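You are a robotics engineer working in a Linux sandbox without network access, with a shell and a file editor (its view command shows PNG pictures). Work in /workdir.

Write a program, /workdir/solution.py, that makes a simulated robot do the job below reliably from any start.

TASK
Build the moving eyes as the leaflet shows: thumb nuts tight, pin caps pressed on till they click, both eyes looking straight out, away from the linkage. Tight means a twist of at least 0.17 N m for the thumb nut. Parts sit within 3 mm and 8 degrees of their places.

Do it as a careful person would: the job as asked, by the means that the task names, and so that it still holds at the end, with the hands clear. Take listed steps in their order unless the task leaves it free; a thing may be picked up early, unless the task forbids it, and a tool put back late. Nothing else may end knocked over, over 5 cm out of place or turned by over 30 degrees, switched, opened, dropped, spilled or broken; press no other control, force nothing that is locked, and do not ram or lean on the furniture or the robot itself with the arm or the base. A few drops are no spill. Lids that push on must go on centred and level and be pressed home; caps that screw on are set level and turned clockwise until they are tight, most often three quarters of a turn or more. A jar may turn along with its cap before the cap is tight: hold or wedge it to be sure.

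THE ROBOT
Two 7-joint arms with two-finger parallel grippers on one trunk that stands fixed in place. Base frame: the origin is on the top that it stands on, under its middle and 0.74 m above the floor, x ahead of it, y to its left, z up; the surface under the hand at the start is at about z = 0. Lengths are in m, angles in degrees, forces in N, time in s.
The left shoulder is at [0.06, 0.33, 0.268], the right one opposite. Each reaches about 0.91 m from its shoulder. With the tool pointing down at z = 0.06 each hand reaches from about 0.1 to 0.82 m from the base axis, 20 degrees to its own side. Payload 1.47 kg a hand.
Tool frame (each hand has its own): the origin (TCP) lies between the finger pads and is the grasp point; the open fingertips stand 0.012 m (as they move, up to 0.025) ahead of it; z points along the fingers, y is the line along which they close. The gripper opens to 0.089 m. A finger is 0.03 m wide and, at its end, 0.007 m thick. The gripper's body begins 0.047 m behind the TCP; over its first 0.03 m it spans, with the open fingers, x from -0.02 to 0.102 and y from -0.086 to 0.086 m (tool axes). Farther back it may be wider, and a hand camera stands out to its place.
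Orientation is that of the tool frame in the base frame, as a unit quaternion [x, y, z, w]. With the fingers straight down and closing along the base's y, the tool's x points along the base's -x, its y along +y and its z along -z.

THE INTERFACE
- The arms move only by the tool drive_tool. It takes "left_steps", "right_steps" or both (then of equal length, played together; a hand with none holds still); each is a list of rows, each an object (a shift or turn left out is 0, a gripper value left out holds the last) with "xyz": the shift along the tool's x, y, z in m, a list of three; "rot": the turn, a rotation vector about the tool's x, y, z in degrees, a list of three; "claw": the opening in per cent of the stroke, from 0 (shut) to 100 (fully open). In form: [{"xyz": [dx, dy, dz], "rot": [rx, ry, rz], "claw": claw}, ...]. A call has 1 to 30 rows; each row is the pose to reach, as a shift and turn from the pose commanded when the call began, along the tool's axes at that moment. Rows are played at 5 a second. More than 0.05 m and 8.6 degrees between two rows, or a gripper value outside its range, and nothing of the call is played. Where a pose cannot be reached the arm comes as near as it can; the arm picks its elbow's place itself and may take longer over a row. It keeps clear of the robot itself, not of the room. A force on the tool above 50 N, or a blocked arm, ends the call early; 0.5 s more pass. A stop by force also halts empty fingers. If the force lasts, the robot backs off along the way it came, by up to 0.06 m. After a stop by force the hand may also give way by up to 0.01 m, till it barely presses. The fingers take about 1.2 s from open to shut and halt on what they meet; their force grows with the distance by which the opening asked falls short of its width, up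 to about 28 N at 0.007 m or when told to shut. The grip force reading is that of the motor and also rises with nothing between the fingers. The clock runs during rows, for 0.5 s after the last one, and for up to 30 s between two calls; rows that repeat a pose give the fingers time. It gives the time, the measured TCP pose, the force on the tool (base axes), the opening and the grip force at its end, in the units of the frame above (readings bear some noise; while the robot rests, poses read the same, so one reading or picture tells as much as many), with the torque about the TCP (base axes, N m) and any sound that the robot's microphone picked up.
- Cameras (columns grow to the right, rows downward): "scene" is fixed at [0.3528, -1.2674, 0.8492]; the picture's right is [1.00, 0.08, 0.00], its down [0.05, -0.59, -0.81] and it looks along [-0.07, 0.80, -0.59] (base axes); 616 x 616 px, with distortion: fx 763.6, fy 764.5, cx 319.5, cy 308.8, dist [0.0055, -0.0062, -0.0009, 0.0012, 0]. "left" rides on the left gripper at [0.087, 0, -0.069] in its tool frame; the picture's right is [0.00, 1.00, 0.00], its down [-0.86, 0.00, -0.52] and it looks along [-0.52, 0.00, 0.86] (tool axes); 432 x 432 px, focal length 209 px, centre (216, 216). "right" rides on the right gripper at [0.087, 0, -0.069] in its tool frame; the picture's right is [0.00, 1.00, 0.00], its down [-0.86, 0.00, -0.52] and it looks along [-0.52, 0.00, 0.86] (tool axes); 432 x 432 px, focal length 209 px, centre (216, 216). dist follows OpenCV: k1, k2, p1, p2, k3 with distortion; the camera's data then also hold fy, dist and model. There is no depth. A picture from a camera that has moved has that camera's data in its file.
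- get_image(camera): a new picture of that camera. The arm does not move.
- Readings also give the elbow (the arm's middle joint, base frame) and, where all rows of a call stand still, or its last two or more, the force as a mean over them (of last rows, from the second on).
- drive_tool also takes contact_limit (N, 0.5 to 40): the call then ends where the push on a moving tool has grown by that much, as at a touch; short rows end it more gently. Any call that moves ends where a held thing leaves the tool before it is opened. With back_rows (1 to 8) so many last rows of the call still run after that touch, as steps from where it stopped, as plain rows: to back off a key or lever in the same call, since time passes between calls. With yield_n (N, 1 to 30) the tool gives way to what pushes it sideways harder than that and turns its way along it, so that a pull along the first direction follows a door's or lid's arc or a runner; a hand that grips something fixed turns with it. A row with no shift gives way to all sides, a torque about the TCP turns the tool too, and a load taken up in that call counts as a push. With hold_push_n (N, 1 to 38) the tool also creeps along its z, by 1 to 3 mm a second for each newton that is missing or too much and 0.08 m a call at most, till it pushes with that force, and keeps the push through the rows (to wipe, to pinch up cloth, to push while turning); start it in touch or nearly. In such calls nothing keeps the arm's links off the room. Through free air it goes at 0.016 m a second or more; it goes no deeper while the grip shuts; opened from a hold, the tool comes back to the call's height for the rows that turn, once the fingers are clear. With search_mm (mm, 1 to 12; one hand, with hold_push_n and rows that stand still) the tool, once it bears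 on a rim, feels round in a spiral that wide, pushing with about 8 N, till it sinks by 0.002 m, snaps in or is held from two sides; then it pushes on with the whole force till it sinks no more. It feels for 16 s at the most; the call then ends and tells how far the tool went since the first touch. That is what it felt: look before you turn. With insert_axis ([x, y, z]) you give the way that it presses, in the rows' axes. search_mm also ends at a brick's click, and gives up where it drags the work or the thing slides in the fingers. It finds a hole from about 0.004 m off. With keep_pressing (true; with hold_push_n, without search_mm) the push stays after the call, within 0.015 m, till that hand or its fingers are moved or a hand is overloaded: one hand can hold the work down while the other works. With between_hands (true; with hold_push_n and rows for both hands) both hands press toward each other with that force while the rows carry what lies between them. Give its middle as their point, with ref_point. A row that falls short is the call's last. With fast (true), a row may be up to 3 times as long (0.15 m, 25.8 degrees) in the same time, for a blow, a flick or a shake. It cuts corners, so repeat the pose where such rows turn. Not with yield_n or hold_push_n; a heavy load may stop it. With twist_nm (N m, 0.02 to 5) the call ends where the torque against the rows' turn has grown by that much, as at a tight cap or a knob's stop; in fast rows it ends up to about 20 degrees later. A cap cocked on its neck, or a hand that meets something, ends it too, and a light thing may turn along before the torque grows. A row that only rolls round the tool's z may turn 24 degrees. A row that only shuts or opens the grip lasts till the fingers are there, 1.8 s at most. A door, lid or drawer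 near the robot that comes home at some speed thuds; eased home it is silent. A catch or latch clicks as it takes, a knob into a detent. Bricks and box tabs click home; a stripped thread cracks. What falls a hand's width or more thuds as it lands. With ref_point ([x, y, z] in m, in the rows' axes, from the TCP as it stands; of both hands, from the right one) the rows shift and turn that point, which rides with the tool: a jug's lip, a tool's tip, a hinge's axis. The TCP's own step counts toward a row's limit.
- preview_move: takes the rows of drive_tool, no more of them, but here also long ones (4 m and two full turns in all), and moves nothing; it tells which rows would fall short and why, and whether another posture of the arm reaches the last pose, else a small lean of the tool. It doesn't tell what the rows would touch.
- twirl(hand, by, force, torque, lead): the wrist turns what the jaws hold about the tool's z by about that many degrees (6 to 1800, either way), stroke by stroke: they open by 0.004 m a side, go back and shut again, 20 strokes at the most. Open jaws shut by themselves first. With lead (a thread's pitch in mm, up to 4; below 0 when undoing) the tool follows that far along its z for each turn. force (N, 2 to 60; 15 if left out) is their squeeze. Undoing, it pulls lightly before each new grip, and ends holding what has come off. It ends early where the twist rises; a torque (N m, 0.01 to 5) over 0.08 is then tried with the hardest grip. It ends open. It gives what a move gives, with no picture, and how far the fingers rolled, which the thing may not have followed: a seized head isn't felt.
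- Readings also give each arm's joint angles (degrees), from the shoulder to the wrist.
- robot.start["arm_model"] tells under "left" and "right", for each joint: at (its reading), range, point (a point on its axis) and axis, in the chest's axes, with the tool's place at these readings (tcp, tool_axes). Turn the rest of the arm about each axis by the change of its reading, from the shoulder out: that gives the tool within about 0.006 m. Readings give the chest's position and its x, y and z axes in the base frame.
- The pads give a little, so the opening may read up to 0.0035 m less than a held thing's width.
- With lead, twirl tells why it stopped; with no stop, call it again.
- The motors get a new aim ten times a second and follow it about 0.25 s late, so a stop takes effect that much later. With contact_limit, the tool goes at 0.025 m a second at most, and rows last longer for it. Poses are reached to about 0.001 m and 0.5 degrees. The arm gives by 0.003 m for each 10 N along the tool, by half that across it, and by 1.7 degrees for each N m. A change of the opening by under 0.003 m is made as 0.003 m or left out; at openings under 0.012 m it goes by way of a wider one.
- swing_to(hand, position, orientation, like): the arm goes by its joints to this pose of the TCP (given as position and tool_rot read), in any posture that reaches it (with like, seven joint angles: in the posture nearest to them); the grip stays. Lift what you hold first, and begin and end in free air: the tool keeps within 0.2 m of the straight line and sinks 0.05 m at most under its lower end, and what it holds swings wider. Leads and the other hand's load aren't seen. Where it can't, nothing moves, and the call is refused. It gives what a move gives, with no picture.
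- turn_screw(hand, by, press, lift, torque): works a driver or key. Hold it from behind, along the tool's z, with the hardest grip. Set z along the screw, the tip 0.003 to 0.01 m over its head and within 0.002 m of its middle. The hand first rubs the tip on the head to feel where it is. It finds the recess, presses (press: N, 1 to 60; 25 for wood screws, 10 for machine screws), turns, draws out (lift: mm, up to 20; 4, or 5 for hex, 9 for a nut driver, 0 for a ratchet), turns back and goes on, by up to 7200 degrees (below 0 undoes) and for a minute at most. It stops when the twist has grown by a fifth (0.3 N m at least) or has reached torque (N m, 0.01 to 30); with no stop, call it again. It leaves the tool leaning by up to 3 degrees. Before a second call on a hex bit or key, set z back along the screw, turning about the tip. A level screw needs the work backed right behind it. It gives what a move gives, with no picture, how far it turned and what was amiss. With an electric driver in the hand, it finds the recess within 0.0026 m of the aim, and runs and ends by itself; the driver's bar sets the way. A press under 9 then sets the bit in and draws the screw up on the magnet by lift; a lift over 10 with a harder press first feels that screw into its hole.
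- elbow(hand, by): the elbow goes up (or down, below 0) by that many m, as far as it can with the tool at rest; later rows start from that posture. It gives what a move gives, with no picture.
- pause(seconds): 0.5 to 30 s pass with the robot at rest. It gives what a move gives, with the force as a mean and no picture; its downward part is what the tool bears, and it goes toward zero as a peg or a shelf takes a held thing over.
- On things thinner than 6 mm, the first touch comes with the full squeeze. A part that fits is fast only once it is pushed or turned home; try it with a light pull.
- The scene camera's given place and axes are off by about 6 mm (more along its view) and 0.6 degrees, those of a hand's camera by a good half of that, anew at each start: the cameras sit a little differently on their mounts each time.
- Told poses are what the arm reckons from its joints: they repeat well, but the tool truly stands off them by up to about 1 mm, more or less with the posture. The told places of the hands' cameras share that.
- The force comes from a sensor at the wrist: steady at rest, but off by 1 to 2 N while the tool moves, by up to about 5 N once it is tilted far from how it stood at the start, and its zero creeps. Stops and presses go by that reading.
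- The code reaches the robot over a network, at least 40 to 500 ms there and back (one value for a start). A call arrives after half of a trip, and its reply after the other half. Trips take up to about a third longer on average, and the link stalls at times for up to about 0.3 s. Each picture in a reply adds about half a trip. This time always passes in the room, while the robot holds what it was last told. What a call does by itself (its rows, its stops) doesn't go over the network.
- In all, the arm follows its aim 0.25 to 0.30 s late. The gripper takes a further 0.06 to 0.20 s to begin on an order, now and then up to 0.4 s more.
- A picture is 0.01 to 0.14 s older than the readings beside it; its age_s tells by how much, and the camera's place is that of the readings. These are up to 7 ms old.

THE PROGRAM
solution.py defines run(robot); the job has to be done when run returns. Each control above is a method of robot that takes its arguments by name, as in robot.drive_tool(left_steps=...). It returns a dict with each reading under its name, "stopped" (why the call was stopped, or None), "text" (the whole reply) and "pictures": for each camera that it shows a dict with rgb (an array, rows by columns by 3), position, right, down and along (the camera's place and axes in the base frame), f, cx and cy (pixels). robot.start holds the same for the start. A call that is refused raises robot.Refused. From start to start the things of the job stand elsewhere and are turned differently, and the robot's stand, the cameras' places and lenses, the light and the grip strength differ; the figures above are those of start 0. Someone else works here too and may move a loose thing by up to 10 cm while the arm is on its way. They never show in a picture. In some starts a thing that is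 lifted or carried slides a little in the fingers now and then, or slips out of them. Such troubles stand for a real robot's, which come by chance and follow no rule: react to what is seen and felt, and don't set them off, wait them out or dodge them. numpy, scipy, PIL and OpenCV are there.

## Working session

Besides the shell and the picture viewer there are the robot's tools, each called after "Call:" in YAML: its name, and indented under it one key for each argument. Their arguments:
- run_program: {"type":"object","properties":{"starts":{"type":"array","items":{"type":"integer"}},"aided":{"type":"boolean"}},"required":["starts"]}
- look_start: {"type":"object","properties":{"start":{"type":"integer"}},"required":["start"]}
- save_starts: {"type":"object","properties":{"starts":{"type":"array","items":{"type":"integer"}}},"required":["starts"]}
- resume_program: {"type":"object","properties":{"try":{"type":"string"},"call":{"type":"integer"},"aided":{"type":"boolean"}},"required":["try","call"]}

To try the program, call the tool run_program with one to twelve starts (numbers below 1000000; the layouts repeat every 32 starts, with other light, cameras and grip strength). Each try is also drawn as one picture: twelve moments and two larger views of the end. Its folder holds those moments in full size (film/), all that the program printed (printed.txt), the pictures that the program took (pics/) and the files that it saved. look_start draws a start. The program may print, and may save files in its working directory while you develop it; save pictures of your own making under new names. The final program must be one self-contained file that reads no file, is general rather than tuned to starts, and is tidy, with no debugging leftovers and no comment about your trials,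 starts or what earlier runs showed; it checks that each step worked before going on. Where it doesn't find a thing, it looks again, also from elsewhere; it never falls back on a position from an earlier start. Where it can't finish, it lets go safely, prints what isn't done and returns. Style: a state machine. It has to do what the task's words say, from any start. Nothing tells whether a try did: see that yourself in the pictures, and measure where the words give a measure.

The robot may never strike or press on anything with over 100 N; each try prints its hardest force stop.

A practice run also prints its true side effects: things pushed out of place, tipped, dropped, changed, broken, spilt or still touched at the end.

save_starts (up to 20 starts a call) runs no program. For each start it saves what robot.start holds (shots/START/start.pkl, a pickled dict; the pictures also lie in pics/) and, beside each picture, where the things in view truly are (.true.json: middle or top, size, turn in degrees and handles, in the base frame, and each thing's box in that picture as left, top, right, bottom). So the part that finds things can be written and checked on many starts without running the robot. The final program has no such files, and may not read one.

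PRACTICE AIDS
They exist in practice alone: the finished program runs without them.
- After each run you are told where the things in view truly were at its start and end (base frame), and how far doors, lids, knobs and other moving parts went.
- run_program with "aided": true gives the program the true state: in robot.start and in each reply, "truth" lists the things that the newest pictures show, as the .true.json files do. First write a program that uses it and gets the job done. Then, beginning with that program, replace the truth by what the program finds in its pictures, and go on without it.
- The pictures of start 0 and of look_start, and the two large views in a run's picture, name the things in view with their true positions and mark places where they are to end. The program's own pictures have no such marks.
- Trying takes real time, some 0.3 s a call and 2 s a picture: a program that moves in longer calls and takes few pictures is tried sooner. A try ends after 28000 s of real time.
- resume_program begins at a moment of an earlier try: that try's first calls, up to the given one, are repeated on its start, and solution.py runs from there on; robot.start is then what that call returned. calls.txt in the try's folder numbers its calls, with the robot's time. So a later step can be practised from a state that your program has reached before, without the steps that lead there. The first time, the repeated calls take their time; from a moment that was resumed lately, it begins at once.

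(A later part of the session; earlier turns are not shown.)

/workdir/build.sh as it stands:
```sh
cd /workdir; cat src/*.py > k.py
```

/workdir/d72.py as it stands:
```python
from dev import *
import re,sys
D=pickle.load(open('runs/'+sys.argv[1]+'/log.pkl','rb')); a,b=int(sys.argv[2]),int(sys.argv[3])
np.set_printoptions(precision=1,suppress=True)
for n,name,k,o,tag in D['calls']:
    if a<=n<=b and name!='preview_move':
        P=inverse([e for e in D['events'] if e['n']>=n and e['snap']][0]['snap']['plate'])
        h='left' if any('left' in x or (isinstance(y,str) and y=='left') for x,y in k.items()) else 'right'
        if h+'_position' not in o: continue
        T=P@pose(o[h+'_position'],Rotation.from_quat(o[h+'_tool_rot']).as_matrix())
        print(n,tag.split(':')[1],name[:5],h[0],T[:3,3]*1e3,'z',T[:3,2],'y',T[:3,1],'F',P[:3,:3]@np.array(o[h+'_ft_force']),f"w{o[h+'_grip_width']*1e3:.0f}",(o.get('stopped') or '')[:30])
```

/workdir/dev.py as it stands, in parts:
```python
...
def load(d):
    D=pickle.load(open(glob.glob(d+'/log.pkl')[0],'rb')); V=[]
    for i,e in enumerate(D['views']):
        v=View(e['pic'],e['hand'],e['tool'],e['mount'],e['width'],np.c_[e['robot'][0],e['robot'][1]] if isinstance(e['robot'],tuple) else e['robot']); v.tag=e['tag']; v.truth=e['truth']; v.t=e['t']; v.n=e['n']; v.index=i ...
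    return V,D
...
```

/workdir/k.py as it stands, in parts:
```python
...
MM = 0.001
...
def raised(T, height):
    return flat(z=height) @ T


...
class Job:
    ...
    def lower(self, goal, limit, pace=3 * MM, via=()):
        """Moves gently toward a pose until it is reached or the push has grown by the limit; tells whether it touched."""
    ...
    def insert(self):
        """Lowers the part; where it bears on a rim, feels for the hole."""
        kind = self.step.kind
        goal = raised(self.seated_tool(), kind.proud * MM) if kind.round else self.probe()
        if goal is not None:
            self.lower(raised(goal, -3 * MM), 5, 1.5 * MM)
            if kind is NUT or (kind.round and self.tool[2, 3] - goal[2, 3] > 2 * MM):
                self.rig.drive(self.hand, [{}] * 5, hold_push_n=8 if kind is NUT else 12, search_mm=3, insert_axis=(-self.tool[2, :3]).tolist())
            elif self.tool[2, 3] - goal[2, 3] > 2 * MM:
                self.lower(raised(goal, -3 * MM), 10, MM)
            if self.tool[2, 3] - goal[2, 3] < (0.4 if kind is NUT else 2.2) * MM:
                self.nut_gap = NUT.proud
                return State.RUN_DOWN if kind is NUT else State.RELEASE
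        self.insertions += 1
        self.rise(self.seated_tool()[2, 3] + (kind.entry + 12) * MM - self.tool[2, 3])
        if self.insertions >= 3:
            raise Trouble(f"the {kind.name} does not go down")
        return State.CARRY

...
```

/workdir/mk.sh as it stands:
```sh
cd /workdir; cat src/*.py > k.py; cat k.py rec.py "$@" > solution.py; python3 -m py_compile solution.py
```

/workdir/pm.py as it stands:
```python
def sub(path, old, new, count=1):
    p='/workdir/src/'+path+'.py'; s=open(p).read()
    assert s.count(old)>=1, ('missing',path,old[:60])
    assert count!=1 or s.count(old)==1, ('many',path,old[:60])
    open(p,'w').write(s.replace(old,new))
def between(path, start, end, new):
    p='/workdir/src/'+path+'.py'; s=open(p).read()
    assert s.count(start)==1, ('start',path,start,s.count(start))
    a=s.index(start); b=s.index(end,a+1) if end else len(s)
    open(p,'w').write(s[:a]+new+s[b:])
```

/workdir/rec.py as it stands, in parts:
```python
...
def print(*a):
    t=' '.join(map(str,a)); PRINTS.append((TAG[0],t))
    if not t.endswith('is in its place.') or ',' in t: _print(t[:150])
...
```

```bash
cd /workdir; python3 d72.py 046_start191 353 359 | cut -c1-200;  python3 d72.py 046_start208 479 484 | cut -c1-200; python3 - <<'E'
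import pickle
for r,ns in (('046_start191',(357,358)),('046_start208',(482,483))):
    D=pickle.load(open(f'runs/{r}/log.pkl','rb'))
    for c in D['calls']:
        if c[0] in ns: print(c[0],{k:(v if not isinstance(v,list) else (len(v),v[-1])) for k,v in c[2].items()},c[3]['text'][:500].replace('\n',' | '))
E
```

```text
354 aim drive l [-71.8 -43.7  72.3] z [ 0.  0. -1.] y [1. 0. 0.] F [-0.5 -0.1 -0.4] w18 
355 insert drive l [-71.9 -42.5  67.6] z [ 0. -0. -1.] y [ 1. -0.  0.] F [-0.1 -1.3 -0.7] w18 stopped in row 16 (left hand):
356 insert drive l [-71.8 -42.2  68. ] z [ 0. -0. -1.] y [1. 0. 0.] F [ 0.  -1.   1.2] w18 
357 insert drive l [-72.  -43.2  55.9] z [ 0. -0. -1.] y [1. 0. 0.] F [ 3.6 -3.7 -3.3] w18 stopped in row 10 (left hand):
358 insert drive l [-71.8 -43.2  55.7] z [ 0. -0. -1.] y [ 1. -0.  0.] F [-0.3 -3.8  6.5] w18 
359 recover drive l [-72.7 -40.   90.6] z [-0.  0. -1.] y [ 1. -0. -0.] F [-0.4 -0.1 -0.5] w18 
480 aim drive l [-30.8 -12.2  82.3] z [-0.  0. -1.] y [-0.  1.  0.] F [0.6 0.7 0.2] w16 
481 insert drive l [-31.6 -11.5  76.1] z [-0.  0. -1.] y [-0.  1.  0.] F [0.9 0.3 0.4] w16 
482 insert drive l [-31.5 -11.   66.8] z [ 0. -0. -1.] y [ 0.  1. -0.] F [0.9 0.6 1.1] w16 stopped in row 10 (left hand):
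483 insert drive l [-31.7 -11.1  66.7] z [ 0.  0. -1.] y [-0.  1.  0.] F [ 0.4 -0.3  7.8] w16 
484 recover drive l [-31.5 -11.8  98.6] z [-0. -0. -1.] y [-0.  1. -0.] F [0.9 0.3 0.4] w16 
357 {'left_steps': (13, {'xyz': [0.0004428790174473979, -0.0005099210478315408, 0.01777805654851427], 'rot': [0.03570602505908456, 0.25567377178457334, 0.11014384576118856]}), 'contact_limit': 5} t: 755.6 | left_position: [0.2672, -0.123, 0.0561] | left_tool_rot: [0.927, 0.376, 0.0, 0.002] | left_ft_force: [-0.2, -5.1, -3.3] | left_torque: [-0.01, -0.2, 0.08] | left_grip_width: 0.0181 | left_gripper_force: 21.2 | left_joint angles: [65.1, 20.0, 0.3, 122.1, -0.2, 37.7, 109.7] | left_elbow: [0.1231, 0.1939, 0.525] | right_position: [0.0439, -0.1436, 0.6062] | right_tool_rot: [0.999, 0.045, -0.001, -0.002] | right_ft_force: [-1.2, -0.1, 0.8] | right_torque: [0.03, -0.18, -0.04] | right_grip_width: 0.0377 | right_gripp
358 {'left_steps': (7, {'xyz': [0.0012953478011817066, -0.00032542644864436143, 0.0056769264498219285], 'rot': [0.22764174924725927, 0.08598257434038507, 0.21635804850314508]}), 'contact_limit': 10} t: 757.7 | left_position: [0.2673, -0.1232, 0.0559] | left_tool_rot: [0.929, 0.37, 0.0, 0.0] | left_ft_force: [-2.9, -2.4, 6.5] | left_torque: [-0.03, -0.08, 0.02] | left_grip_width: 0.0181 | left_gripper_force: 21.4 | left_joint angles: [64.9, 20.2, 0.5, 121.9, -0.2, 37.9, 109.0] | left_elbow: [0.1231, 0.1939, 0.525] | right_position: [0.0438, -0.1436, 0.6062] | right_tool_rot: [0.999, 0.045, -0.001, -0.002] | right_ft_force: [-1.2, -0.3, 0.8] | right_torque: [0.06, -0.19, -0.04] | right_grip_width: 0.0377 | right_gripper
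482 {'left_steps': (11, {'xyz': [-0.00012423990865171458, -0.00014918254638945916, 0.014789336534623797], 'rot': [0.2505521973314901, 0.01691609465673808, 0.09624837731259304]}), 'contact_limit': 5} t: 985.2 | left_position: [0.2854, -0.2429, 0.0666] | left_tool_rot: [0.922, 0.387, -0.002, -0.001] | left_ft_force: [-0.2, -1.1, 1.1] | left_torque: [0.22, -0.06, 0.01] | left_grip_width: 0.016 | left_gripper_force: 21.6 | left_joint angles: [68.9, 38.4, -0.5, 89.9, 0.7, 51.8, 113.5] | left_elbow: [0.141, 0.122, 0.4652] | right_position: [0.0438, -0.143, 0.6061] | right_tool_rot: [0.999, 0.042, 0.002, 0.001] | right_ft_force: [0.3, 0.0, -0.3] | right_torque: [-0.01, 0.02, 0.0] | right_grip_width: 0.0256 | right_gripper_fo
483 {'left_steps': (7, {'xyz': [-2.9521909242206934e-05, -0.0005577269518854955, 0.005491922023017008], 'rot': [-0.20010454601539318, 0.1992579951134582, -0.4154028901030592]}), 'contact_limit': 10} t: 987.2 | left_position: [0.2855, -0.2427, 0.0665] | left_tool_rot: [0.92, 0.391, 0.0, 0.001] | left_ft_force: [-0.5, -0.1, 7.8] | left_torque: [0.26, 0.0, -0.03] | left_grip_width: 0.016 | left_gripper_force: 20.7 | left_joint angles: [69.0, 38.3, -0.7, 90.2, 0.7, 51.4, 114.1] | left_elbow: [0.1399, 0.1223, 0.4661] | right_position: [0.0438, -0.143, 0.6061] | right_tool_rot: [0.999, 0.042, 0.002, 0.001] | right_ft_force: [0.3, 0.1, -0.2] | right_torque: [-0.02, 0.02, 0.0] | right_grip_width: 0.0256 | right_gripper_force:
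```

```bash
cd /workdir; python3 - <<'E'
from pm import *
sub('m_job','self.lower(raised(goal, -3 * MM), 10, MM)','self.lower(raised(goal, -10 * MM), 10, MM)')
E
sh build.sh; sh mk.sh; python3 -c "import k"; rm -rf tmp/src_048; cp -r src tmp/src_048; df -h /workdir | tail -1; du -sh runs
```

```text
/dev/vda        252G   15G   67G  19% /
13G	runs
```

Call:
run_program:
  starts: [224,225,226,227,228,229,230,231,232,234,235,237]
  aided: true

```text
start 224: the program ran to its end; ended at 1863 s after 983 calls; force stops 0; side effects: none; picture: runs/048_start224/film.png
truly, at the start (base frame, m): eye drive plate middle [0.381, -0.175, 0.024], turned -135.0 degrees; white spacer middle [0.488, -0.27, 0.009], turned -58.0 degrees; blue eye lever middle [0.179, -0.185, 0.013], turned -145.0 degrees; white spacer middle [0.05, -0.059, 0.009], turned -84.0 degrees; blue eye lever middle [0.245, 0.13, 0.013], turned -125.0 degrees; eyeball middle [0.244, 0.042, 0.017], turned -54.0 degrees; gear motor middle [0.477, -0.338, 0.017], turned -33.0 degrees; motor strap middle [0.286, -0.379, 0.004], turned -114.0 degrees; orange crank wheel middle [0.557, -0.298, 0.014], turned -108.0 degrees; green link middle [0.573, -0.221, 0.004], turned -27.0 degrees; thumb nut middle [0.405, -0.476, 0.007], turned 68.0 degrees; thumb nut middle [0.71, -0.111, 0.007], turned 164.0 degrees; pin cap middle [0.077, 0.057, 0.007], turned 15.0 degrees; pin cap middle [0.381, -0.388, 0.007], turned -23.0 degrees; pin cap middle [0.439, -0.375, 0.007], turned 64.0 degrees; leaflet middle [0.529, 0.062, 0.133], turned -44.0 degrees
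truly, at the end (base frame, m): eye drive plate middle [0.381, -0.175, 0.024], turned -134.0 degrees; white spacer middle [0.391, -0.084, 0.018], turned -36.0 degrees; blue eye lever middle [0.408, -0.099, 0.04], turned -42.0 degrees; eyeball middle [0.183, -0.055, 0.017], turned 155.0 degrees; white spacer middle [0.335, -0.141, 0.018], turned -36.0 degrees; blue eye lever middle [0.352, -0.157, 0.04], turned -42.0 degrees; eyeball middle [-0.034, 0.059, 0.018], turned -100.0 degrees; gear motor middle [0.365, -0.246, 0.025], turned -135.0 degrees; motor strap middle [0.349, -0.264, 0.035], turned -44.0 degrees; orange crank wheel middle [0.382, -0.229, 0.047], turned -139.0 degrees; red tie bar middle [0.396, -0.144, 0.049], turned 46.0 degrees; green link middle [0.385, -0.181, 0.049], turned -107.0 degrees; thumb nut middle [0.327, -0.243, 0.045], turned 101.0 degrees; thumb nut middle [0.37, -0.285, 0.045], turned -172.0 degrees; pin cap middle [0.373, -0.219, 0.06], turned 167.0 degrees; pin cap middle [0.424, -0.114, 0.052], turned 68.0 degrees
strap, carry: the part slipped out of the left hand
second nut, grasp: the part slipped out of the right hand
second nut, approach: the thumb nut does not stand upright
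The second nut is tight.
The first nut is tight.
first eye, carry: the part slipped out of the right hand
first eye, rescue: the left hand has no way to [-0.048  0.071  0.07 ]
first eye, set_down: the left hand has no way to [0.242 0.035 0.031]
first eye, set_down: the left hand has no way to [ 0.152 -0.119  0.031]
first eye, set_down: the left hand has no way to [ 0.229 -0.118  0.031]
first eye, set_down: the left hand has no way to [0.322 0.035 0.031]
first eye, set_down: the left hand has no way to [0.172 0.021 0.031]
first eye, set_down: the left hand has no way to [ 0.271 -0.022  0.031]
first eye, set_down: the left hand has no way to [ 0.222 -0.145  0.031]
first eye, set_down: the left hand has no way to [ 0.149 -0.098  0.031]
first eye, set_down: the left hand has no way to [0.305 0.048 0.031]
first eye, set_down: the left hand has no way to [0.278 0.005 0.031]
first eye, set_down: the left hand has no way to [0.169 0.042 0.031]
first eye, set_down: the left hand has no way to [ 0.205 -0.132  0.031]
first eye, set_down: the left hand has no way to [ 0.125 -0.112  0.031]
first eye, set_down: the left hand has no way to [0.252 0.041 0.031]
first eye, set_down: the left hand has no way to [ 0.282 -0.025  0.031]
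first eye, set_down: the left hand has no way to [0.162 0.015 0.031]
first eye, set_down: the left hand has no way to [0.332 0.041 0.031]
first eye, set_down: the left hand has no way to [ 0.218 -0.115  0.031]
first eye, set_down: the left hand has no way to [ 0.295 -0.008  0.031]
first eye, set_down: the left hand has no way to [0.238 0.065 0.031]
first eye, set_down: the left hand has no way to [0.308 0.059 0.031]
first eye, set_down: the left hand has no way to [0.175 0.032 0.031]
Not done: first eye, second eye.
real 1957s robot 1863s calls 983 pics 187

start 225: the program ran to its end; ended at 2687 s after 1660 calls; force stops 0; side effects: none; picture: runs/048_start225/film.png
truly, at the start (base frame, m): eye drive plate middle [0.35, -0.144, 0.024], turned -45.0 degrees; white spacer middle [0.187, 0.009, 0.009], turned 86.0 degrees; blue eye lever middle [0.133, -0.177, 0.013], turned 81.0 degrees; eyeball middle [0.241, -0.237, 0.017], turned 172.0 degrees; white spacer middle [0.295, 0.107, 0.009], turned -140.0 degrees; blue eye lever middle [0.111, -0.074, 0.013], turned 62.0 degrees; eyeball middle [0.258, 0.037, 0.017], turned 115.0 degrees; gear motor middle [0.568, -0.303, 0.017], turned 22.0 degrees; motor strap middle [0.609, -0.2, 0.004], turned -41.0 degrees; orange crank wheel middle [0.242, -0.358, 0.014], turned 56.0 degrees; red tie bar middle [0.14, 0.075, 0.012], turned -125.0 degrees; green link middle [0.458, -0.056, 0.004], turned -81.0 degrees; thumb nut middle [0.481, -0.239, 0.007], turned -3.0 degrees; thumb nut middle [0.499, -0.348, 0.007], turned -10.0 degrees; pin cap middle [0.357, 0.067, 0.007], turned -130.0 degrees; pin cap middle [0.167, 0.209, 0.007], turned -164.0 degrees
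truly, at the end (base frame, m): eye drive plate middle [0.348, -0.145, 0.024], turned -46.0 degrees; white spacer middle [0.257, -0.133, 0.018], turned 83.0 degrees; blue eye lever middle [0.273, -0.117, 0.04], turned 44.0 degrees; eyeball middle [0.313, -0.19, 0.054], turned -46.0 degrees; white spacer middle [0.313, -0.19, 0.018], turned -173.0 degrees; blue eye lever middle [0.329, -0.174, 0.04], turned 44.0 degrees; eyeball middle [0.257, -0.133, 0.054], turned -46.0 degrees; gear motor middle [0.418, -0.162, 0.025], turned -46.0 degrees; motor strap middle [0.435, -0.179, 0.035], turned -136.0 degrees; orange crank wheel middle [0.402, -0.144, 0.047], turned -45.0 degrees; red tie bar middle [0.317, -0.13, 0.049], turned 134.0 degrees; green link middle [0.355, -0.142, 0.049], turned -17.0 degrees; thumb nut middle [0.413, -0.201, 0.045], turned 4.0 degrees; thumb nut middle [0.456, -0.159, 0.045], turned 169.0 degrees; pin cap middle [0.345, -0.159, 0.052], turned 169.0 degrees; pin cap middle [0.317, -0.13, 0.06], turned 140.0 degrees
strap, grasp: the motor strap is not where it was
The second nut is tight.
The first nut is tight.
crank's cap, grasp: the fingers shut to 6.8 mm
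crank's cap, drag: the fallen pin cap is out of reach
crank's cap, drag: the fallen pin cap is out of reach
crank's cap, drag: the fallen pin cap is out of reach
crank's cap, approach: the pin cap does not stand upright
crank's cap, drag: the fallen pin cap is out of reach
crank's cap, drag: the fallen pin cap is out of reach
crank's cap, approach: the pin cap does not stand upright
The moving eyes are built.
real 2468s robot 2687s calls 1660 pics 342

start 226: the program ran to its end; ended at 1239 s after 684 calls; force stops 0; side effects: none; picture: runs/048_start226/film.png
truly, at the start (base frame, m): eye drive plate middle [0.327, -0.149, 0.024], turned -42.0 degrees; white spacer middle [0.498, -0.186, 0.009], turned 24.0 degrees; blue eye lever middle [0.402, -0.019, 0.013], turned -97.0 degrees; eyeball middle [0.281, 0.096, 0.017], turned 28.0 degrees; white spacer middle [0.211, 0.159, 0.009], turned -47.0 degrees; blue eye lever middle [0.1, -0.174, 0.013], turned 101.0 degrees; eyeball middle [0.173, 0.061, 0.017], turned 150.0 degrees; gear motor middle [0.499, -0.441, 0.017], turned -152.0 degrees; motor strap middle [0.562, -0.317, 0.004], turned 174.0 degrees; orange crank wheel middle [0.176, -0.242, 0.014], turned -2.0 degrees; red tie bar middle [0.138, 0.165, 0.012], turned -40.0 degrees; green link middle [0.711, -0.222, 0.004], turned -45.0 degrees; thumb nut middle [0.306, -0.354, 0.007], turned -58.0 degrees; thumb nut middle [0.492, -0.249, 0.007], turned 58.0 degrees; pin cap middle [0.362, 0.061, 0.007], turned 80.0 degrees; pin cap middle [0.155, -0.105, 0.007], turned 177.0 degrees
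truly, at the end (base frame, m): eye drive plate middle [0.327, -0.149, 0.024], turned -42.0 degrees; white spacer middle [0.235, -0.142, 0.018], turned -5.0 degrees; blue eye lever middle [0.25, -0.126, 0.04], turned 46.0 degrees; eyeball middle [0.235, -0.142, 0.054], turned -43.0 degrees; white spacer middle [0.294, -0.196, 0.018], turned -94.0 degrees; blue eye lever middle [0.31, -0.18, 0.04], turned 46.0 degrees; eyeball middle [0.294, -0.196, 0.054], turned -43.0 degrees; gear motor middle [0.398, -0.162, 0.025], turned -43.0 degrees; motor strap middle [0.416, -0.177, 0.035], turned -132.0 degrees; orange crank wheel middle [0.381, -0.145, 0.047], turned -41.0 degrees; red tie bar middle [0.296, -0.136, 0.049], turned -42.0 degrees; green link middle [0.334, -0.146, 0.049], turned -14.0 degrees; thumb nut middle [0.436, -0.155, 0.045], turned 85.0 degrees; thumb nut middle [0.396, -0.2, 0.045], turned 70.0 degrees; pin cap middle [0.372, -0.155, 0.06], turned 16.0 degrees; pin cap middle [0.296, -0.136, 0.06], turned -178.0 degrees
The second nut is tight.
The first nut is tight.
The moving eyes are built.
real 1456s robot 1239s calls 684 pics 142

start 227: the program ran to its end; ended at 1549 s after 860 calls; force stops 0; side effects: none; picture: runs/048_start227/film.png
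truly, at the start (base frame, m): eye drive plate middle [0.35, -0.144, 0.024], turned -45.0 degrees; white spacer middle [0.189, 0.087, 0.009], turned -19.0 degrees; blue eye lever middle [0.35, 0.235, 0.013], turned -12.0 degrees; eyeball middle [0.091, -0.113, 0.017], turned -4.0 degrees; white spacer middle [0.199, -0.156, 0.009], turned 161.0 degrees; blue eye lever middle [0.209, -0.025, 0.013], turned -141.0 degrees; eyeball middle [0.378, 0.012, 0.017], turned 47.0 degrees; gear motor middle [0.313, -0.365, 0.017], turned -49.0 degrees; motor strap middle [0.19, -0.268, 0.004], turned 133.0 degrees; orange crank wheel middle [0.61, -0.295, 0.014], turned -54.0 degrees; red tie bar middle [0.151, -0.078, 0.012], turned -64.0 degrees; green link middle [0.542, -0.123, 0.004], turned 147.0 degrees; thumb nut middle [0.57, -0.219, 0.007], turned -101.0 degrees; thumb nut middle [0.477, -0.234, 0.007], turned 102.0 degrees; pin cap middle [0.269, 0.001, 0.007], turned -174.0 degrees; pin cap middle [0.247, 0.187, 0.007], turned 173.0 degrees
truly, at the end (base frame, m): eye drive plate middle [0.349, -0.144, 0.024], turned -46.0 degrees; white spacer middle [0.313, -0.189, 0.018], turned -37.0 degrees; blue eye lever middle [0.33, -0.174, 0.04], turned 45.0 degrees; eyeball middle [0.314, -0.19, 0.054], turned -45.0 degrees; white spacer middle [0.258, -0.132, 0.018], turned 171.0 degrees; blue eye lever middle [0.274, -0.117, 0.04], turned 44.0 degrees; eyeball middle [0.258, -0.133, 0.054], turned -46.0 degrees; gear motor middle [0.419, -0.161, 0.025], turned -46.0 degrees; motor strap middle [0.436, -0.178, 0.035], turned 44.0 degrees; orange crank wheel middle [0.403, -0.143, 0.047], turned -46.0 degrees; red tie bar middle [0.318, -0.129, 0.049], turned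 -46.0 degrees; green link middle [0.356, -0.141, 0.049], turned -17.0 degrees; thumb nut middle [0.458, -0.158, 0.045], turned 59.0 degrees; thumb nut middle [0.415, -0.2, 0.045], turned 103.0 degrees; pin cap middle [0.394, -0.152, 0.06], turned 155.0 degrees; pin cap middle [0.29, -0.101, 0.052], turned 149.0 degrees
motor, grasp: the part slipped out of the left hand
The second nut is tight.
The first nut is tight.
second spacer, grasp: the spacer is not where it was
second lever, carry: the part slipped out of the right hand
The moving eyes are built.
real 1716s robot 1548s calls 860 pics 167

start 228: the program ran to its end; ended at 1444 s after 753 calls; force stops 0; side effects: none; picture: runs/048_start228/film.png
truly, at the start (base frame, m): eye drive plate middle [0.346, 0.251, 0.024], turned -90.0 degrees; white spacer middle [0.186, 0.347, 0.009], turned -69.0 degrees; blue eye lever middle [0.416, 0.501, 0.013], turned 45.0 degrees; eyeball middle [0.489, 0.475, 0.017], turned -96.0 degrees; white spacer middle [0.51, 0.538, 0.009], turned -121.0 degrees; blue eye lever middle [0.271, 0.409, 0.013], turned -25.0 degrees; eyeball middle [0.487, 0.635, 0.017], turned -41.0 degrees; gear motor middle [0.163, 0.178, 0.017], turned -43.0 degrees; motor strap middle [0.219, 0.03, 0.004], turned 152.0 degrees; orange crank wheel middle [0.49, 0.191, 0.014], turned 159.0 degrees; red tie bar middle [0.263, 0.533, 0.012], turned 56.0 degrees; green link middle [0.541, -0.052, 0.004], turned -9.0 degrees; thumb nut middle [0.358, 0.019, 0.007], turned -92.0 degrees; thumb nut middle [0.405, -0.045, 0.007], turned 112.0 degrees; pin cap middle [0.348, 0.412, 0.007], turned 178.0 degrees; pin cap middle [0.55, 0.531, 0.007], turned 154.0 degrees
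truly, at the end (base frame, m): eye drive plate middle [0.344, 0.249, 0.024], turned -91.0 degrees; white spacer middle [0.289, 0.323, 0.018], turned -124.0 degrees; blue eye lever middle [0.309, 0.242, 0.04], turned -2.0 degrees; eyeball middle [0.288, 0.323, 0.054], turned -90.0 degrees; white spacer middle [0.287, 0.242, 0.018], turned -158.0 degrees; blue eye lever middle [0.311, 0.322, 0.04], turned -2.0 degrees; eyeball middle [0.287, 0.243, 0.054], turned -90.0 degrees; gear motor middle [0.381, 0.188, 0.025], turned -91.0 degrees; motor strap middle [0.381, 0.164, 0.035], turned 179.0 degrees; orange crank wheel middle [0.381, 0.211, 0.047], turned -88.0 degrees; red tie bar middle [0.332, 0.281, 0.049], turned 89.0 degrees; green link middle [0.35, 0.246, 0.049], turned 118.0 degrees; thumb nut middle [0.351, 0.164, 0.045], turned -73.0 degrees; thumb nut middle [0.411, 0.163, 0.045], turned -80.0 degrees; pin cap middle [0.332, 0.281, 0.06], turned 152.0 degrees; pin cap middle [0.368, 0.211, 0.06], turned 108.0 degrees
The second nut is tight.
The first nut is tight.
second lever, grasp: the eye lever is not where it was
The moving eyes are built.
real 1629s robot 1444s calls 753 pics 150

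start 229: the program ran to its end; ended at 1460 s after 843 calls; force stops 0; side effects: none; picture: runs/048_start229/film.png
truly, at the start (base frame, m): eye drive plate middle [0.35, -0.144, 0.024], turned -45.0 degrees; white spacer middle [0.053, -0.141, 0.009], turned 96.0 degrees; blue eye lever middle [0.338, 0.241, 0.013], turned 170.0 degrees; eyeball middle [0.353, 0.035, 0.017], turned 28.0 degrees; white spacer middle [0.249, 0.212, 0.009], turned 134.0 degrees; blue eye lever middle [0.207, 0.031, 0.013], turned -26.0 degrees; eyeball middle [0.307, 0.09, 0.017], turned -98.0 degrees; gear motor middle [0.463, -0.391, 0.017], turned -36.0 degrees; motor strap middle [0.336, -0.334, 0.004], turned 14.0 degrees; orange crank wheel middle [0.585, -0.276, 0.014], turned -120.0 degrees; red tie bar middle [0.12, 0.025, 0.012], turned 159.0 degrees; green link middle [0.765, -0.145, 0.004], turned 173.0 degrees; thumb nut middle [0.409, -0.521, 0.007], turned -61.0 degrees; thumb nut middle [0.496, -0.278, 0.007], turned 19.0 degrees; pin cap middle [0.195, -0.058, 0.007], turned -13.0 degrees; pin cap middle [0.402, -0.005, 0.007], turned 132.0 degrees
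truly, at the end (base frame, m): eye drive plate middle [0.349, -0.145, 0.024], turned -46.0 degrees; white spacer middle [0.258, -0.133, 0.018], turned 113.0 degrees; blue eye lever middle [0.33, -0.174, 0.04], turned 46.0 degrees; eyeball middle [0.258, -0.134, 0.054], turned -45.0 degrees; blue eye lever middle [0.274, -0.117, 0.04], turned 45.0 degrees; eyeball middle [0.314, -0.191, 0.054], turned -46.0 degrees; gear motor middle [0.42, -0.162, 0.025], turned -46.0 degrees; motor strap middle [0.436, -0.179, 0.035], turned 44.0 degrees; orange crank wheel middle [0.403, -0.145, 0.047], turned -47.0 degrees; red tie bar middle [0.318, -0.129, 0.049], turned 134.0 degrees; green link middle [0.356, -0.142, 0.049], turned -18.0 degrees; thumb nut middle [0.415, -0.201, 0.045], turned -38.0 degrees; thumb nut middle [0.458, -0.159, 0.045], turned -174.0 degrees; pin cap middle [0.289, -0.101, 0.052], turned -78.0 degrees; pin cap middle [0.394, -0.154, 0.06], turned 113.0 degrees; pin cap middle [0.345, -0.158, 0.052], turned -79.0 degrees
The second nut is tight.
The first nut is tight.
link, grasp: the part slipped out of the right hand
first lever's cap, grasp: the part slipped out of the left hand
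tie bar's cap, grasp: the part slipped out of the right hand
The moving eyes are built.
real 1648s robot 1460s calls 843 pics 175

start 230: the program ran to its end; ended at 1495 s after 733 calls; force stops 0; side effects: none; picture: runs/048_start230/film.png
truly, at the start (base frame, m): eye drive plate middle [0.321, -0.221, 0.024], turned 48.0 degrees; white spacer middle [0.207, -0.015, 0.009], turned 36.0 degrees; blue eye lever middle [0.175, 0.12, 0.013], turned -129.0 degrees; eyeball middle [0.178, 0.036, 0.017], turned 28.0 degrees; white spacer middle [0.308, 0.07, 0.009], turned -93.0 degrees; blue eye lever middle [0.349, 0.241, 0.013], turned 74.0 degrees; eyeball middle [0.317, -0.03, 0.017], turned -17.0 degrees; gear motor middle [0.552, -0.379, 0.017], turned -132.0 degrees; motor strap middle [0.52, -0.257, 0.004], turned -112.0 degrees; orange crank wheel middle [0.709, -0.163, 0.014], turned -125.0 degrees; red tie bar middle [0.146, -0.074, 0.012], turned -19.0 degrees; green link middle [0.6, -0.211, 0.004], turned -57.0 degrees; thumb nut middle [0.39, -0.484, 0.007], turned -172.0 degrees; thumb nut middle [0.48, -0.16, 0.007], turned 67.0 degrees; pin cap middle [0.475, -0.071, 0.007], turned -74.0 degrees; pin cap middle [0.409, -0.028, 0.007], turned -172.0 degrees
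truly, at the end (base frame, m): eye drive plate middle [0.319, -0.222, 0.024], turned 49.0 degrees; white spacer middle [0.314, -0.314, 0.018], turned 36.0 degrees; blue eye lever middle [0.297, -0.299, 0.04], turned 140.0 degrees; eyeball middle [0.367, -0.254, 0.054], turned 49.0 degrees; white spacer middle [0.367, -0.254, 0.018], turned -114.0 degrees; blue eye lever middle [0.35, -0.239, 0.04], turned 139.0 degrees; eyeball middle [0.314, -0.313, 0.054], turned 50.0 degrees; gear motor middle [0.332, -0.15, 0.025], turned 48.0 degrees; motor strap middle [0.346, -0.132, 0.035], turned -41.0 degrees; orange crank wheel middle [0.315, -0.168, 0.047], turned 48.0 degrees; red tie bar middle [0.306, -0.254, 0.049], turned 48.0 degrees; green link middle [0.315, -0.215, 0.049], turned -104.0 degrees; thumb nut middle [0.369, -0.152, 0.045], turned -136.0 degrees; thumb nut middle [0.324, -0.112, 0.045], turned -134.0 degrees; pin cap middle [0.325, -0.176, 0.06], turned -77.0 degrees; pin cap middle [0.279, -0.285, 0.052], turned 157.0 degrees
The second nut is tight.
The first nut is tight.
The moving eyes are built.
real 1713s robot 1495s calls 733 pics 141

start 231: the program ran to its end; ended at 1209 s after 686 calls; force stops 0; side effects: none; picture: runs/048_start231/film.png
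truly, at the start (base frame, m): eye drive plate middle [0.315, -0.109, 0.024], turned -45.0 degrees; white spacer middle [0.202, -0.214, 0.009], turned 107.0 degrees; blue eye lever middle [0.183, 0.005, 0.013], turned -41.0 degrees; eyeball middle [0.098, 0.21, 0.017], turned 31.0 degrees; white spacer middle [0.283, 0.282, 0.009], turned -169.0 degrees; blue eye lever middle [0.039, -0.148, 0.013], turned 163.0 degrees; eyeball middle [0.203, 0.082, 0.017], turned 105.0 degrees; gear motor middle [0.484, -0.22, 0.017], turned -155.0 degrees; motor strap middle [0.43, -0.297, 0.004], turned -54.0 degrees; orange crank wheel middle [0.226, -0.285, 0.014], turned -135.0 degrees; red tie bar middle [0.141, 0.105, 0.012], turned -129.0 degrees; green link middle [0.32, -0.403, 0.004], turned -101.0 degrees; thumb nut middle [0.535, -0.296, 0.007], turned 30.0 degrees; thumb nut middle [0.587, -0.223, 0.007], turned -48.0 degrees; pin cap middle [0.21, 0.209, 0.007], turned 134.0 degrees; pin cap middle [0.244, 0.111, 0.007], turned 136.0 degrees
truly, at the end (base frame, m): eye drive plate middle [0.314, -0.11, 0.024], turned -46.0 degrees; white spacer middle [0.223, -0.097, 0.018], turned 118.0 degrees; blue eye lever middle [0.239, -0.082, 0.04], turned 44.0 degrees; eyeball middle [0.279, -0.155, 0.054], turned -47.0 degrees; white spacer middle [0.279, -0.155, 0.018], turned 157.0 degrees; blue eye lever middle [0.296, -0.14, 0.04], turned 43.0 degrees; eyeball middle [0.223, -0.097, 0.054], turned -46.0 degrees; gear motor middle [0.385, -0.127, 0.025], turned -46.0 degrees; motor strap middle [0.402, -0.143, 0.035], turned -136.0 degrees; orange crank wheel middle [0.368, -0.109, 0.047], turned -45.0 degrees; red tie bar middle [0.284, -0.095, 0.049], turned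 134.0 degrees; green link middle [0.321, -0.107, 0.049], turned -17.0 degrees; thumb nut middle [0.423, -0.123, 0.045], turned -136.0 degrees; thumb nut middle [0.38, -0.165, 0.045], turned -32.0 degrees; pin cap middle [0.359, -0.118, 0.06], turned 102.0 degrees; pin cap middle [0.256, -0.066, 0.052], turned 137.0 degrees
strap, grasp: the motor strap is not where it was
The second nut is tight.
The first nut is tight.
The moving eyes are built.
real 1487s robot 1209s calls 686 pics 141

start 232: the program ran to its end; ended at 1526 s after 764 calls; force stops 0; side effects: none; picture: runs/048_start232/film.png
truly, at the start (base frame, m): eye drive plate middle [0.354, 0.248, 0.024], turned -86.0 degrees; white spacer middle [0.485, 0.355, 0.009], turned -159.0 degrees; eyeball middle [0.387, 0.578, 0.017], turned -162.0 degrees; white spacer middle [0.329, 0.421, 0.009], turned 5.0 degrees; blue eye lever middle [0.564, 0.575, 0.013], turned -11.0 degrees; eyeball middle [0.397, 0.412, 0.017], turned -16.0 degrees; gear motor middle [0.49, 0.111, 0.017], turned 89.0 degrees; motor strap middle [0.18, 0.169, 0.004], turned -101.0 degrees; orange crank wheel middle [0.49, 0.249, 0.014], turned -173.0 degrees; red tie bar middle [0.494, 0.455, 0.012], turned 69.0 degrees; green link middle [0.479, -0.053, 0.004], turned -149.0 degrees; thumb nut middle [0.361, 0.042, 0.007], turned 81.0 degrees; thumb nut middle [0.415, 0.02, 0.007], turned -63.0 degrees; pin cap middle [0.205, 0.342, 0.007], turned 40.0 degrees; pin cap middle [0.479, 0.316, 0.007], turned 92.0 degrees; pin cap middle [0.228, 0.29, 0.007], turned -88.0 degrees
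truly, at the end (base frame, m): eye drive plate middle [0.354, 0.247, 0.024], turned -86.0 degrees; white spacer middle [0.298, 0.236, 0.018], turned 146.0 degrees; blue eye lever middle [0.32, 0.238, 0.04], turned 5.0 degrees; eyeball middle [0.297, 0.236, 0.054], turned -86.0 degrees; white spacer middle [0.293, 0.316, 0.018], turned -21.0 degrees; blue eye lever middle [0.315, 0.318, 0.04], turned 5.0 degrees; eyeball middle [0.293, 0.316, 0.054], turned -85.0 degrees; gear motor middle [0.396, 0.189, 0.025], turned -87.0 degrees; motor strap middle [0.398, 0.165, 0.035], turned 4.0 degrees; orange crank wheel middle [0.395, 0.213, 0.047], turned -89.0 degrees; red tie bar middle [0.34, 0.28, 0.049], turned 93.0 degrees; green link middle [0.361, 0.246, 0.049], turned 121.0 degrees; thumb nut middle [0.367, 0.163, 0.045], turned 77.0 degrees; thumb nut middle [0.427, 0.166, 0.045], turned 102.0 degrees; pin cap middle [0.34, 0.28, 0.06], turned -2.0 degrees; pin cap middle [0.342, 0.24, 0.052], turned 76.0 degrees
The second nut is tight.
The first nut is tight.
first lever's cap, grasp: the pin cap is not where it was
The moving eyes are built.
real 1703s robot 1526s calls 763 pics 148

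start 234: the program ran to its end; ended at 1310 s after 706 calls; force stops 0; side effects: none; picture: runs/048_start234/film.png
truly, at the start (base frame, m): eye drive plate middle [0.351, -0.144, 0.024], turned -47.0 degrees; white spacer middle [0.355, 0.254, 0.009], turned -122.0 degrees; blue eye lever middle [0.126, 0.119, 0.013], turned 143.0 degrees; eyeball middle [0.455, -0.049, 0.017], turned 17.0 degrees; white spacer middle [0.414, -0.002, 0.009], turned 76.0 degrees; blue eye lever middle [0.181, 0.016, 0.013], turned 153.0 degrees; eyeball middle [0.286, 0.032, 0.017], turned -79.0 degrees; gear motor middle [0.407, -0.337, 0.017], turned 100.0 degrees; motor strap middle [0.535, -0.207, 0.004], turned -70.0 degrees; orange crank wheel middle [0.475, -0.294, 0.014], turned -10.0 degrees; red tie bar middle [0.159, -0.191, 0.012], turned 143.0 degrees; green link middle [0.613, -0.251, 0.004], turned 13.0 degrees; thumb nut middle [0.285, -0.284, 0.007], turned 81.0 degrees; thumb nut middle [0.422, -0.506, 0.007], turned -142.0 degrees; pin cap middle [0.375, 0.054, 0.007], turned -37.0 degrees; pin cap middle [0.202, 0.059, 0.007], turned 91.0 degrees
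truly, at the end (base frame, m): eye drive plate middle [0.35, -0.144, 0.024], turned -47.0 degrees; white spacer middle [0.314, -0.188, 0.018], turned -174.0 degrees; blue eye lever middle [0.331, -0.173, 0.04], turned 42.0 degrees; eyeball middle [0.314, -0.189, 0.054], turned -48.0 degrees; white spacer middle [0.259, -0.13, 0.018], turned 4.0 degrees; blue eye lever middle [0.277, -0.114, 0.04], turned 42.0 degrees; eyeball middle [0.26, -0.129, 0.054], turned -48.0 degrees; gear motor middle [0.42, -0.163, 0.025], turned -48.0 degrees; motor strap middle [0.437, -0.181, 0.035], turned -137.0 degrees; orange crank wheel middle [0.404, -0.145, 0.047], turned -44.0 degrees; red tie bar middle [0.32, -0.129, 0.049], turned 132.0 degrees; green link middle [0.358, -0.142, 0.049], turned 161.0 degrees; thumb nut middle [0.415, -0.202, 0.045], turned 85.0 degrees; thumb nut middle [0.459, -0.161, 0.045], turned 56.0 degrees; pin cap middle [0.32, -0.129, 0.06], turned -106.0 degrees; pin cap middle [0.395, -0.155, 0.06], turned 39.0 degrees
The second nut is tight.
The first nut is tight.
The moving eyes are built.
real 1543s robot 1310s calls 706 pics 142

start 235: the program ran to its end; ended at 1277 s after 690 calls; force stops 0; side effects: none; picture: runs/048_start235/film.png
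truly, at the start (base frame, m): eye drive plate middle [0.35, -0.144, 0.024], turned -45.0 degrees; blue eye lever middle [0.214, 0.006, 0.013], turned -97.0 degrees; eyeball middle [0.27, 0.069, 0.017], turned 146.0 degrees; white spacer middle [0.318, 0.027, 0.009], turned 147.0 degrees; blue eye lever middle [0.445, -0.047, 0.013], turned 101.0 degrees; eyeball middle [0.116, -0.072, 0.017], turned -110.0 degrees; gear motor middle [0.52, -0.307, 0.017], turned -58.0 degrees; motor strap middle [0.43, -0.491, 0.004], turned 5.0 degrees; orange crank wheel middle [0.669, -0.233, 0.014], turned -16.0 degrees; red tie bar middle [0.178, 0.092, 0.012], turned 35.0 degrees; green link middle [0.552, -0.173, 0.004], turned 19.0 degrees; thumb nut middle [0.273, -0.272, 0.007], turned 69.0 degrees; thumb nut middle [0.379, -0.333, 0.007], turned -99.0 degrees; pin cap middle [0.513, -0.098, 0.007], turned -106.0 degrees; pin cap middle [0.502, -0.143, 0.007], turned -135.0 degrees; pin cap middle [0.483, -0.238, 0.007], turned 69.0 degrees
truly, at the end (base frame, m): eye drive plate middle [0.35, -0.145, 0.024], turned -45.0 degrees; white spacer middle [0.315, -0.19, 0.018], turned 179.0 degrees; blue eye lever middle [0.275, -0.118, 0.04], turned 43.0 degrees; eyeball middle [0.315, -0.19, 0.054], turned -46.0 degrees; white spacer middle [0.258, -0.133, 0.018], turned 33.0 degrees; blue eye lever middle [0.331, -0.174, 0.04], turned 43.0 degrees; eyeball middle [0.259, -0.133, 0.054], turned -48.0 degrees; gear motor middle [0.42, -0.162, 0.025], turned -46.0 degrees; motor strap middle [0.437, -0.178, 0.035], turned 45.0 degrees; orange crank wheel middle [0.404, -0.145, 0.047], turned -42.0 degrees; red tie bar middle [0.32, -0.13, 0.049], turned -45.0 degrees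; green link middle [0.357, -0.142, 0.049], turned 162.0 degrees; thumb nut middle [0.458, -0.158, 0.045], turned -121.0 degrees; thumb nut middle [0.416, -0.2, 0.045], turned -80.0 degrees; pin cap middle [0.32, -0.13, 0.06], turned -151.0 degrees; pin cap middle [0.291, -0.102, 0.052], turned 170.0 degrees
The second nut is tight.
The first nut is tight.
The moving eyes are built.
real 1591s robot 1277s calls 690 pics 139

start 237: the program ran to its end; ended at 1559 s after 750 calls; force stops 0; side effects: none; picture: runs/048_start237/film.png
truly, at the start (base frame, m): eye drive plate middle [0.346, -0.149, 0.024], turned -90.0 degrees; white spacer middle [0.33, 0.034, 0.009], turned 32.0 degrees; blue eye lever middle [0.163, -0.157, 0.013], turned 46.0 degrees; eyeball middle [0.484, -0.239, 0.017], turned 43.0 degrees; white spacer middle [0.447, 0.146, 0.009], turned -122.0 degrees; blue eye lever middle [0.466, 0.006, 0.013], turned -84.0 degrees; eyeball middle [0.541, 0.118, 0.017], turned 109.0 degrees; gear motor middle [0.168, -0.282, 0.017], turned -83.0 degrees; motor strap middle [0.494, -0.097, 0.004], turned 80.0 degrees; orange crank wheel middle [0.408, -0.35, 0.014], turned -24.0 degrees; green link middle [0.477, -0.379, 0.004], turned -75.0 degrees; thumb nut middle [0.364, -0.411, 0.007], turned -14.0 degrees; thumb nut middle [0.59, -0.412, 0.007], turned -148.0 degrees; pin cap middle [0.381, 0.07, 0.007], turned 169.0 degrees; pin cap middle [0.395, 0.215, 0.007], turned -164.0 degrees; pin cap middle [0.42, -0.409, 0.007], turned 167.0 degrees
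truly, at the end (base frame, m): eye drive plate middle [0.345, -0.149, 0.024], turned -90.0 degrees; white spacer middle [0.289, -0.076, 0.018], turned 24.0 degrees; blue eye lever middle [0.311, -0.076, 0.04], turned 0.0 degrees; eyeball middle [0.288, -0.156, 0.054], turned -89.0 degrees; white spacer middle [0.288, -0.156, 0.018], turned -158.0 degrees; blue eye lever middle [0.31, -0.156, 0.04], turned 1.0 degrees; eyeball middle [0.289, -0.076, 0.054], turned -90.0 degrees; gear motor middle [0.382, -0.211, 0.025], turned -90.0 degrees; motor strap middle [0.383, -0.234, 0.035], turned 180.0 degrees; orange crank wheel middle [0.383, -0.187, 0.047], turned -89.0 degrees; red tie bar middle [0.333, -0.116, 0.049], turned 90.0 degrees; green link middle [0.351, -0.152, 0.049], turned -63.0 degrees; thumb nut middle [0.353, -0.234, 0.045], turned 11.0 degrees; thumb nut middle [0.413, -0.235, 0.045], turned -167.0 degrees; pin cap middle [0.333, -0.116, 0.06], turned 145.0 degrees; pin cap middle [0.37, -0.187, 0.06], turned 153.0 degrees
The second nut is tight.
The first nut is tight.
The moving eyes are built.
real 1697s robot 1559s calls 750 pics 147
```

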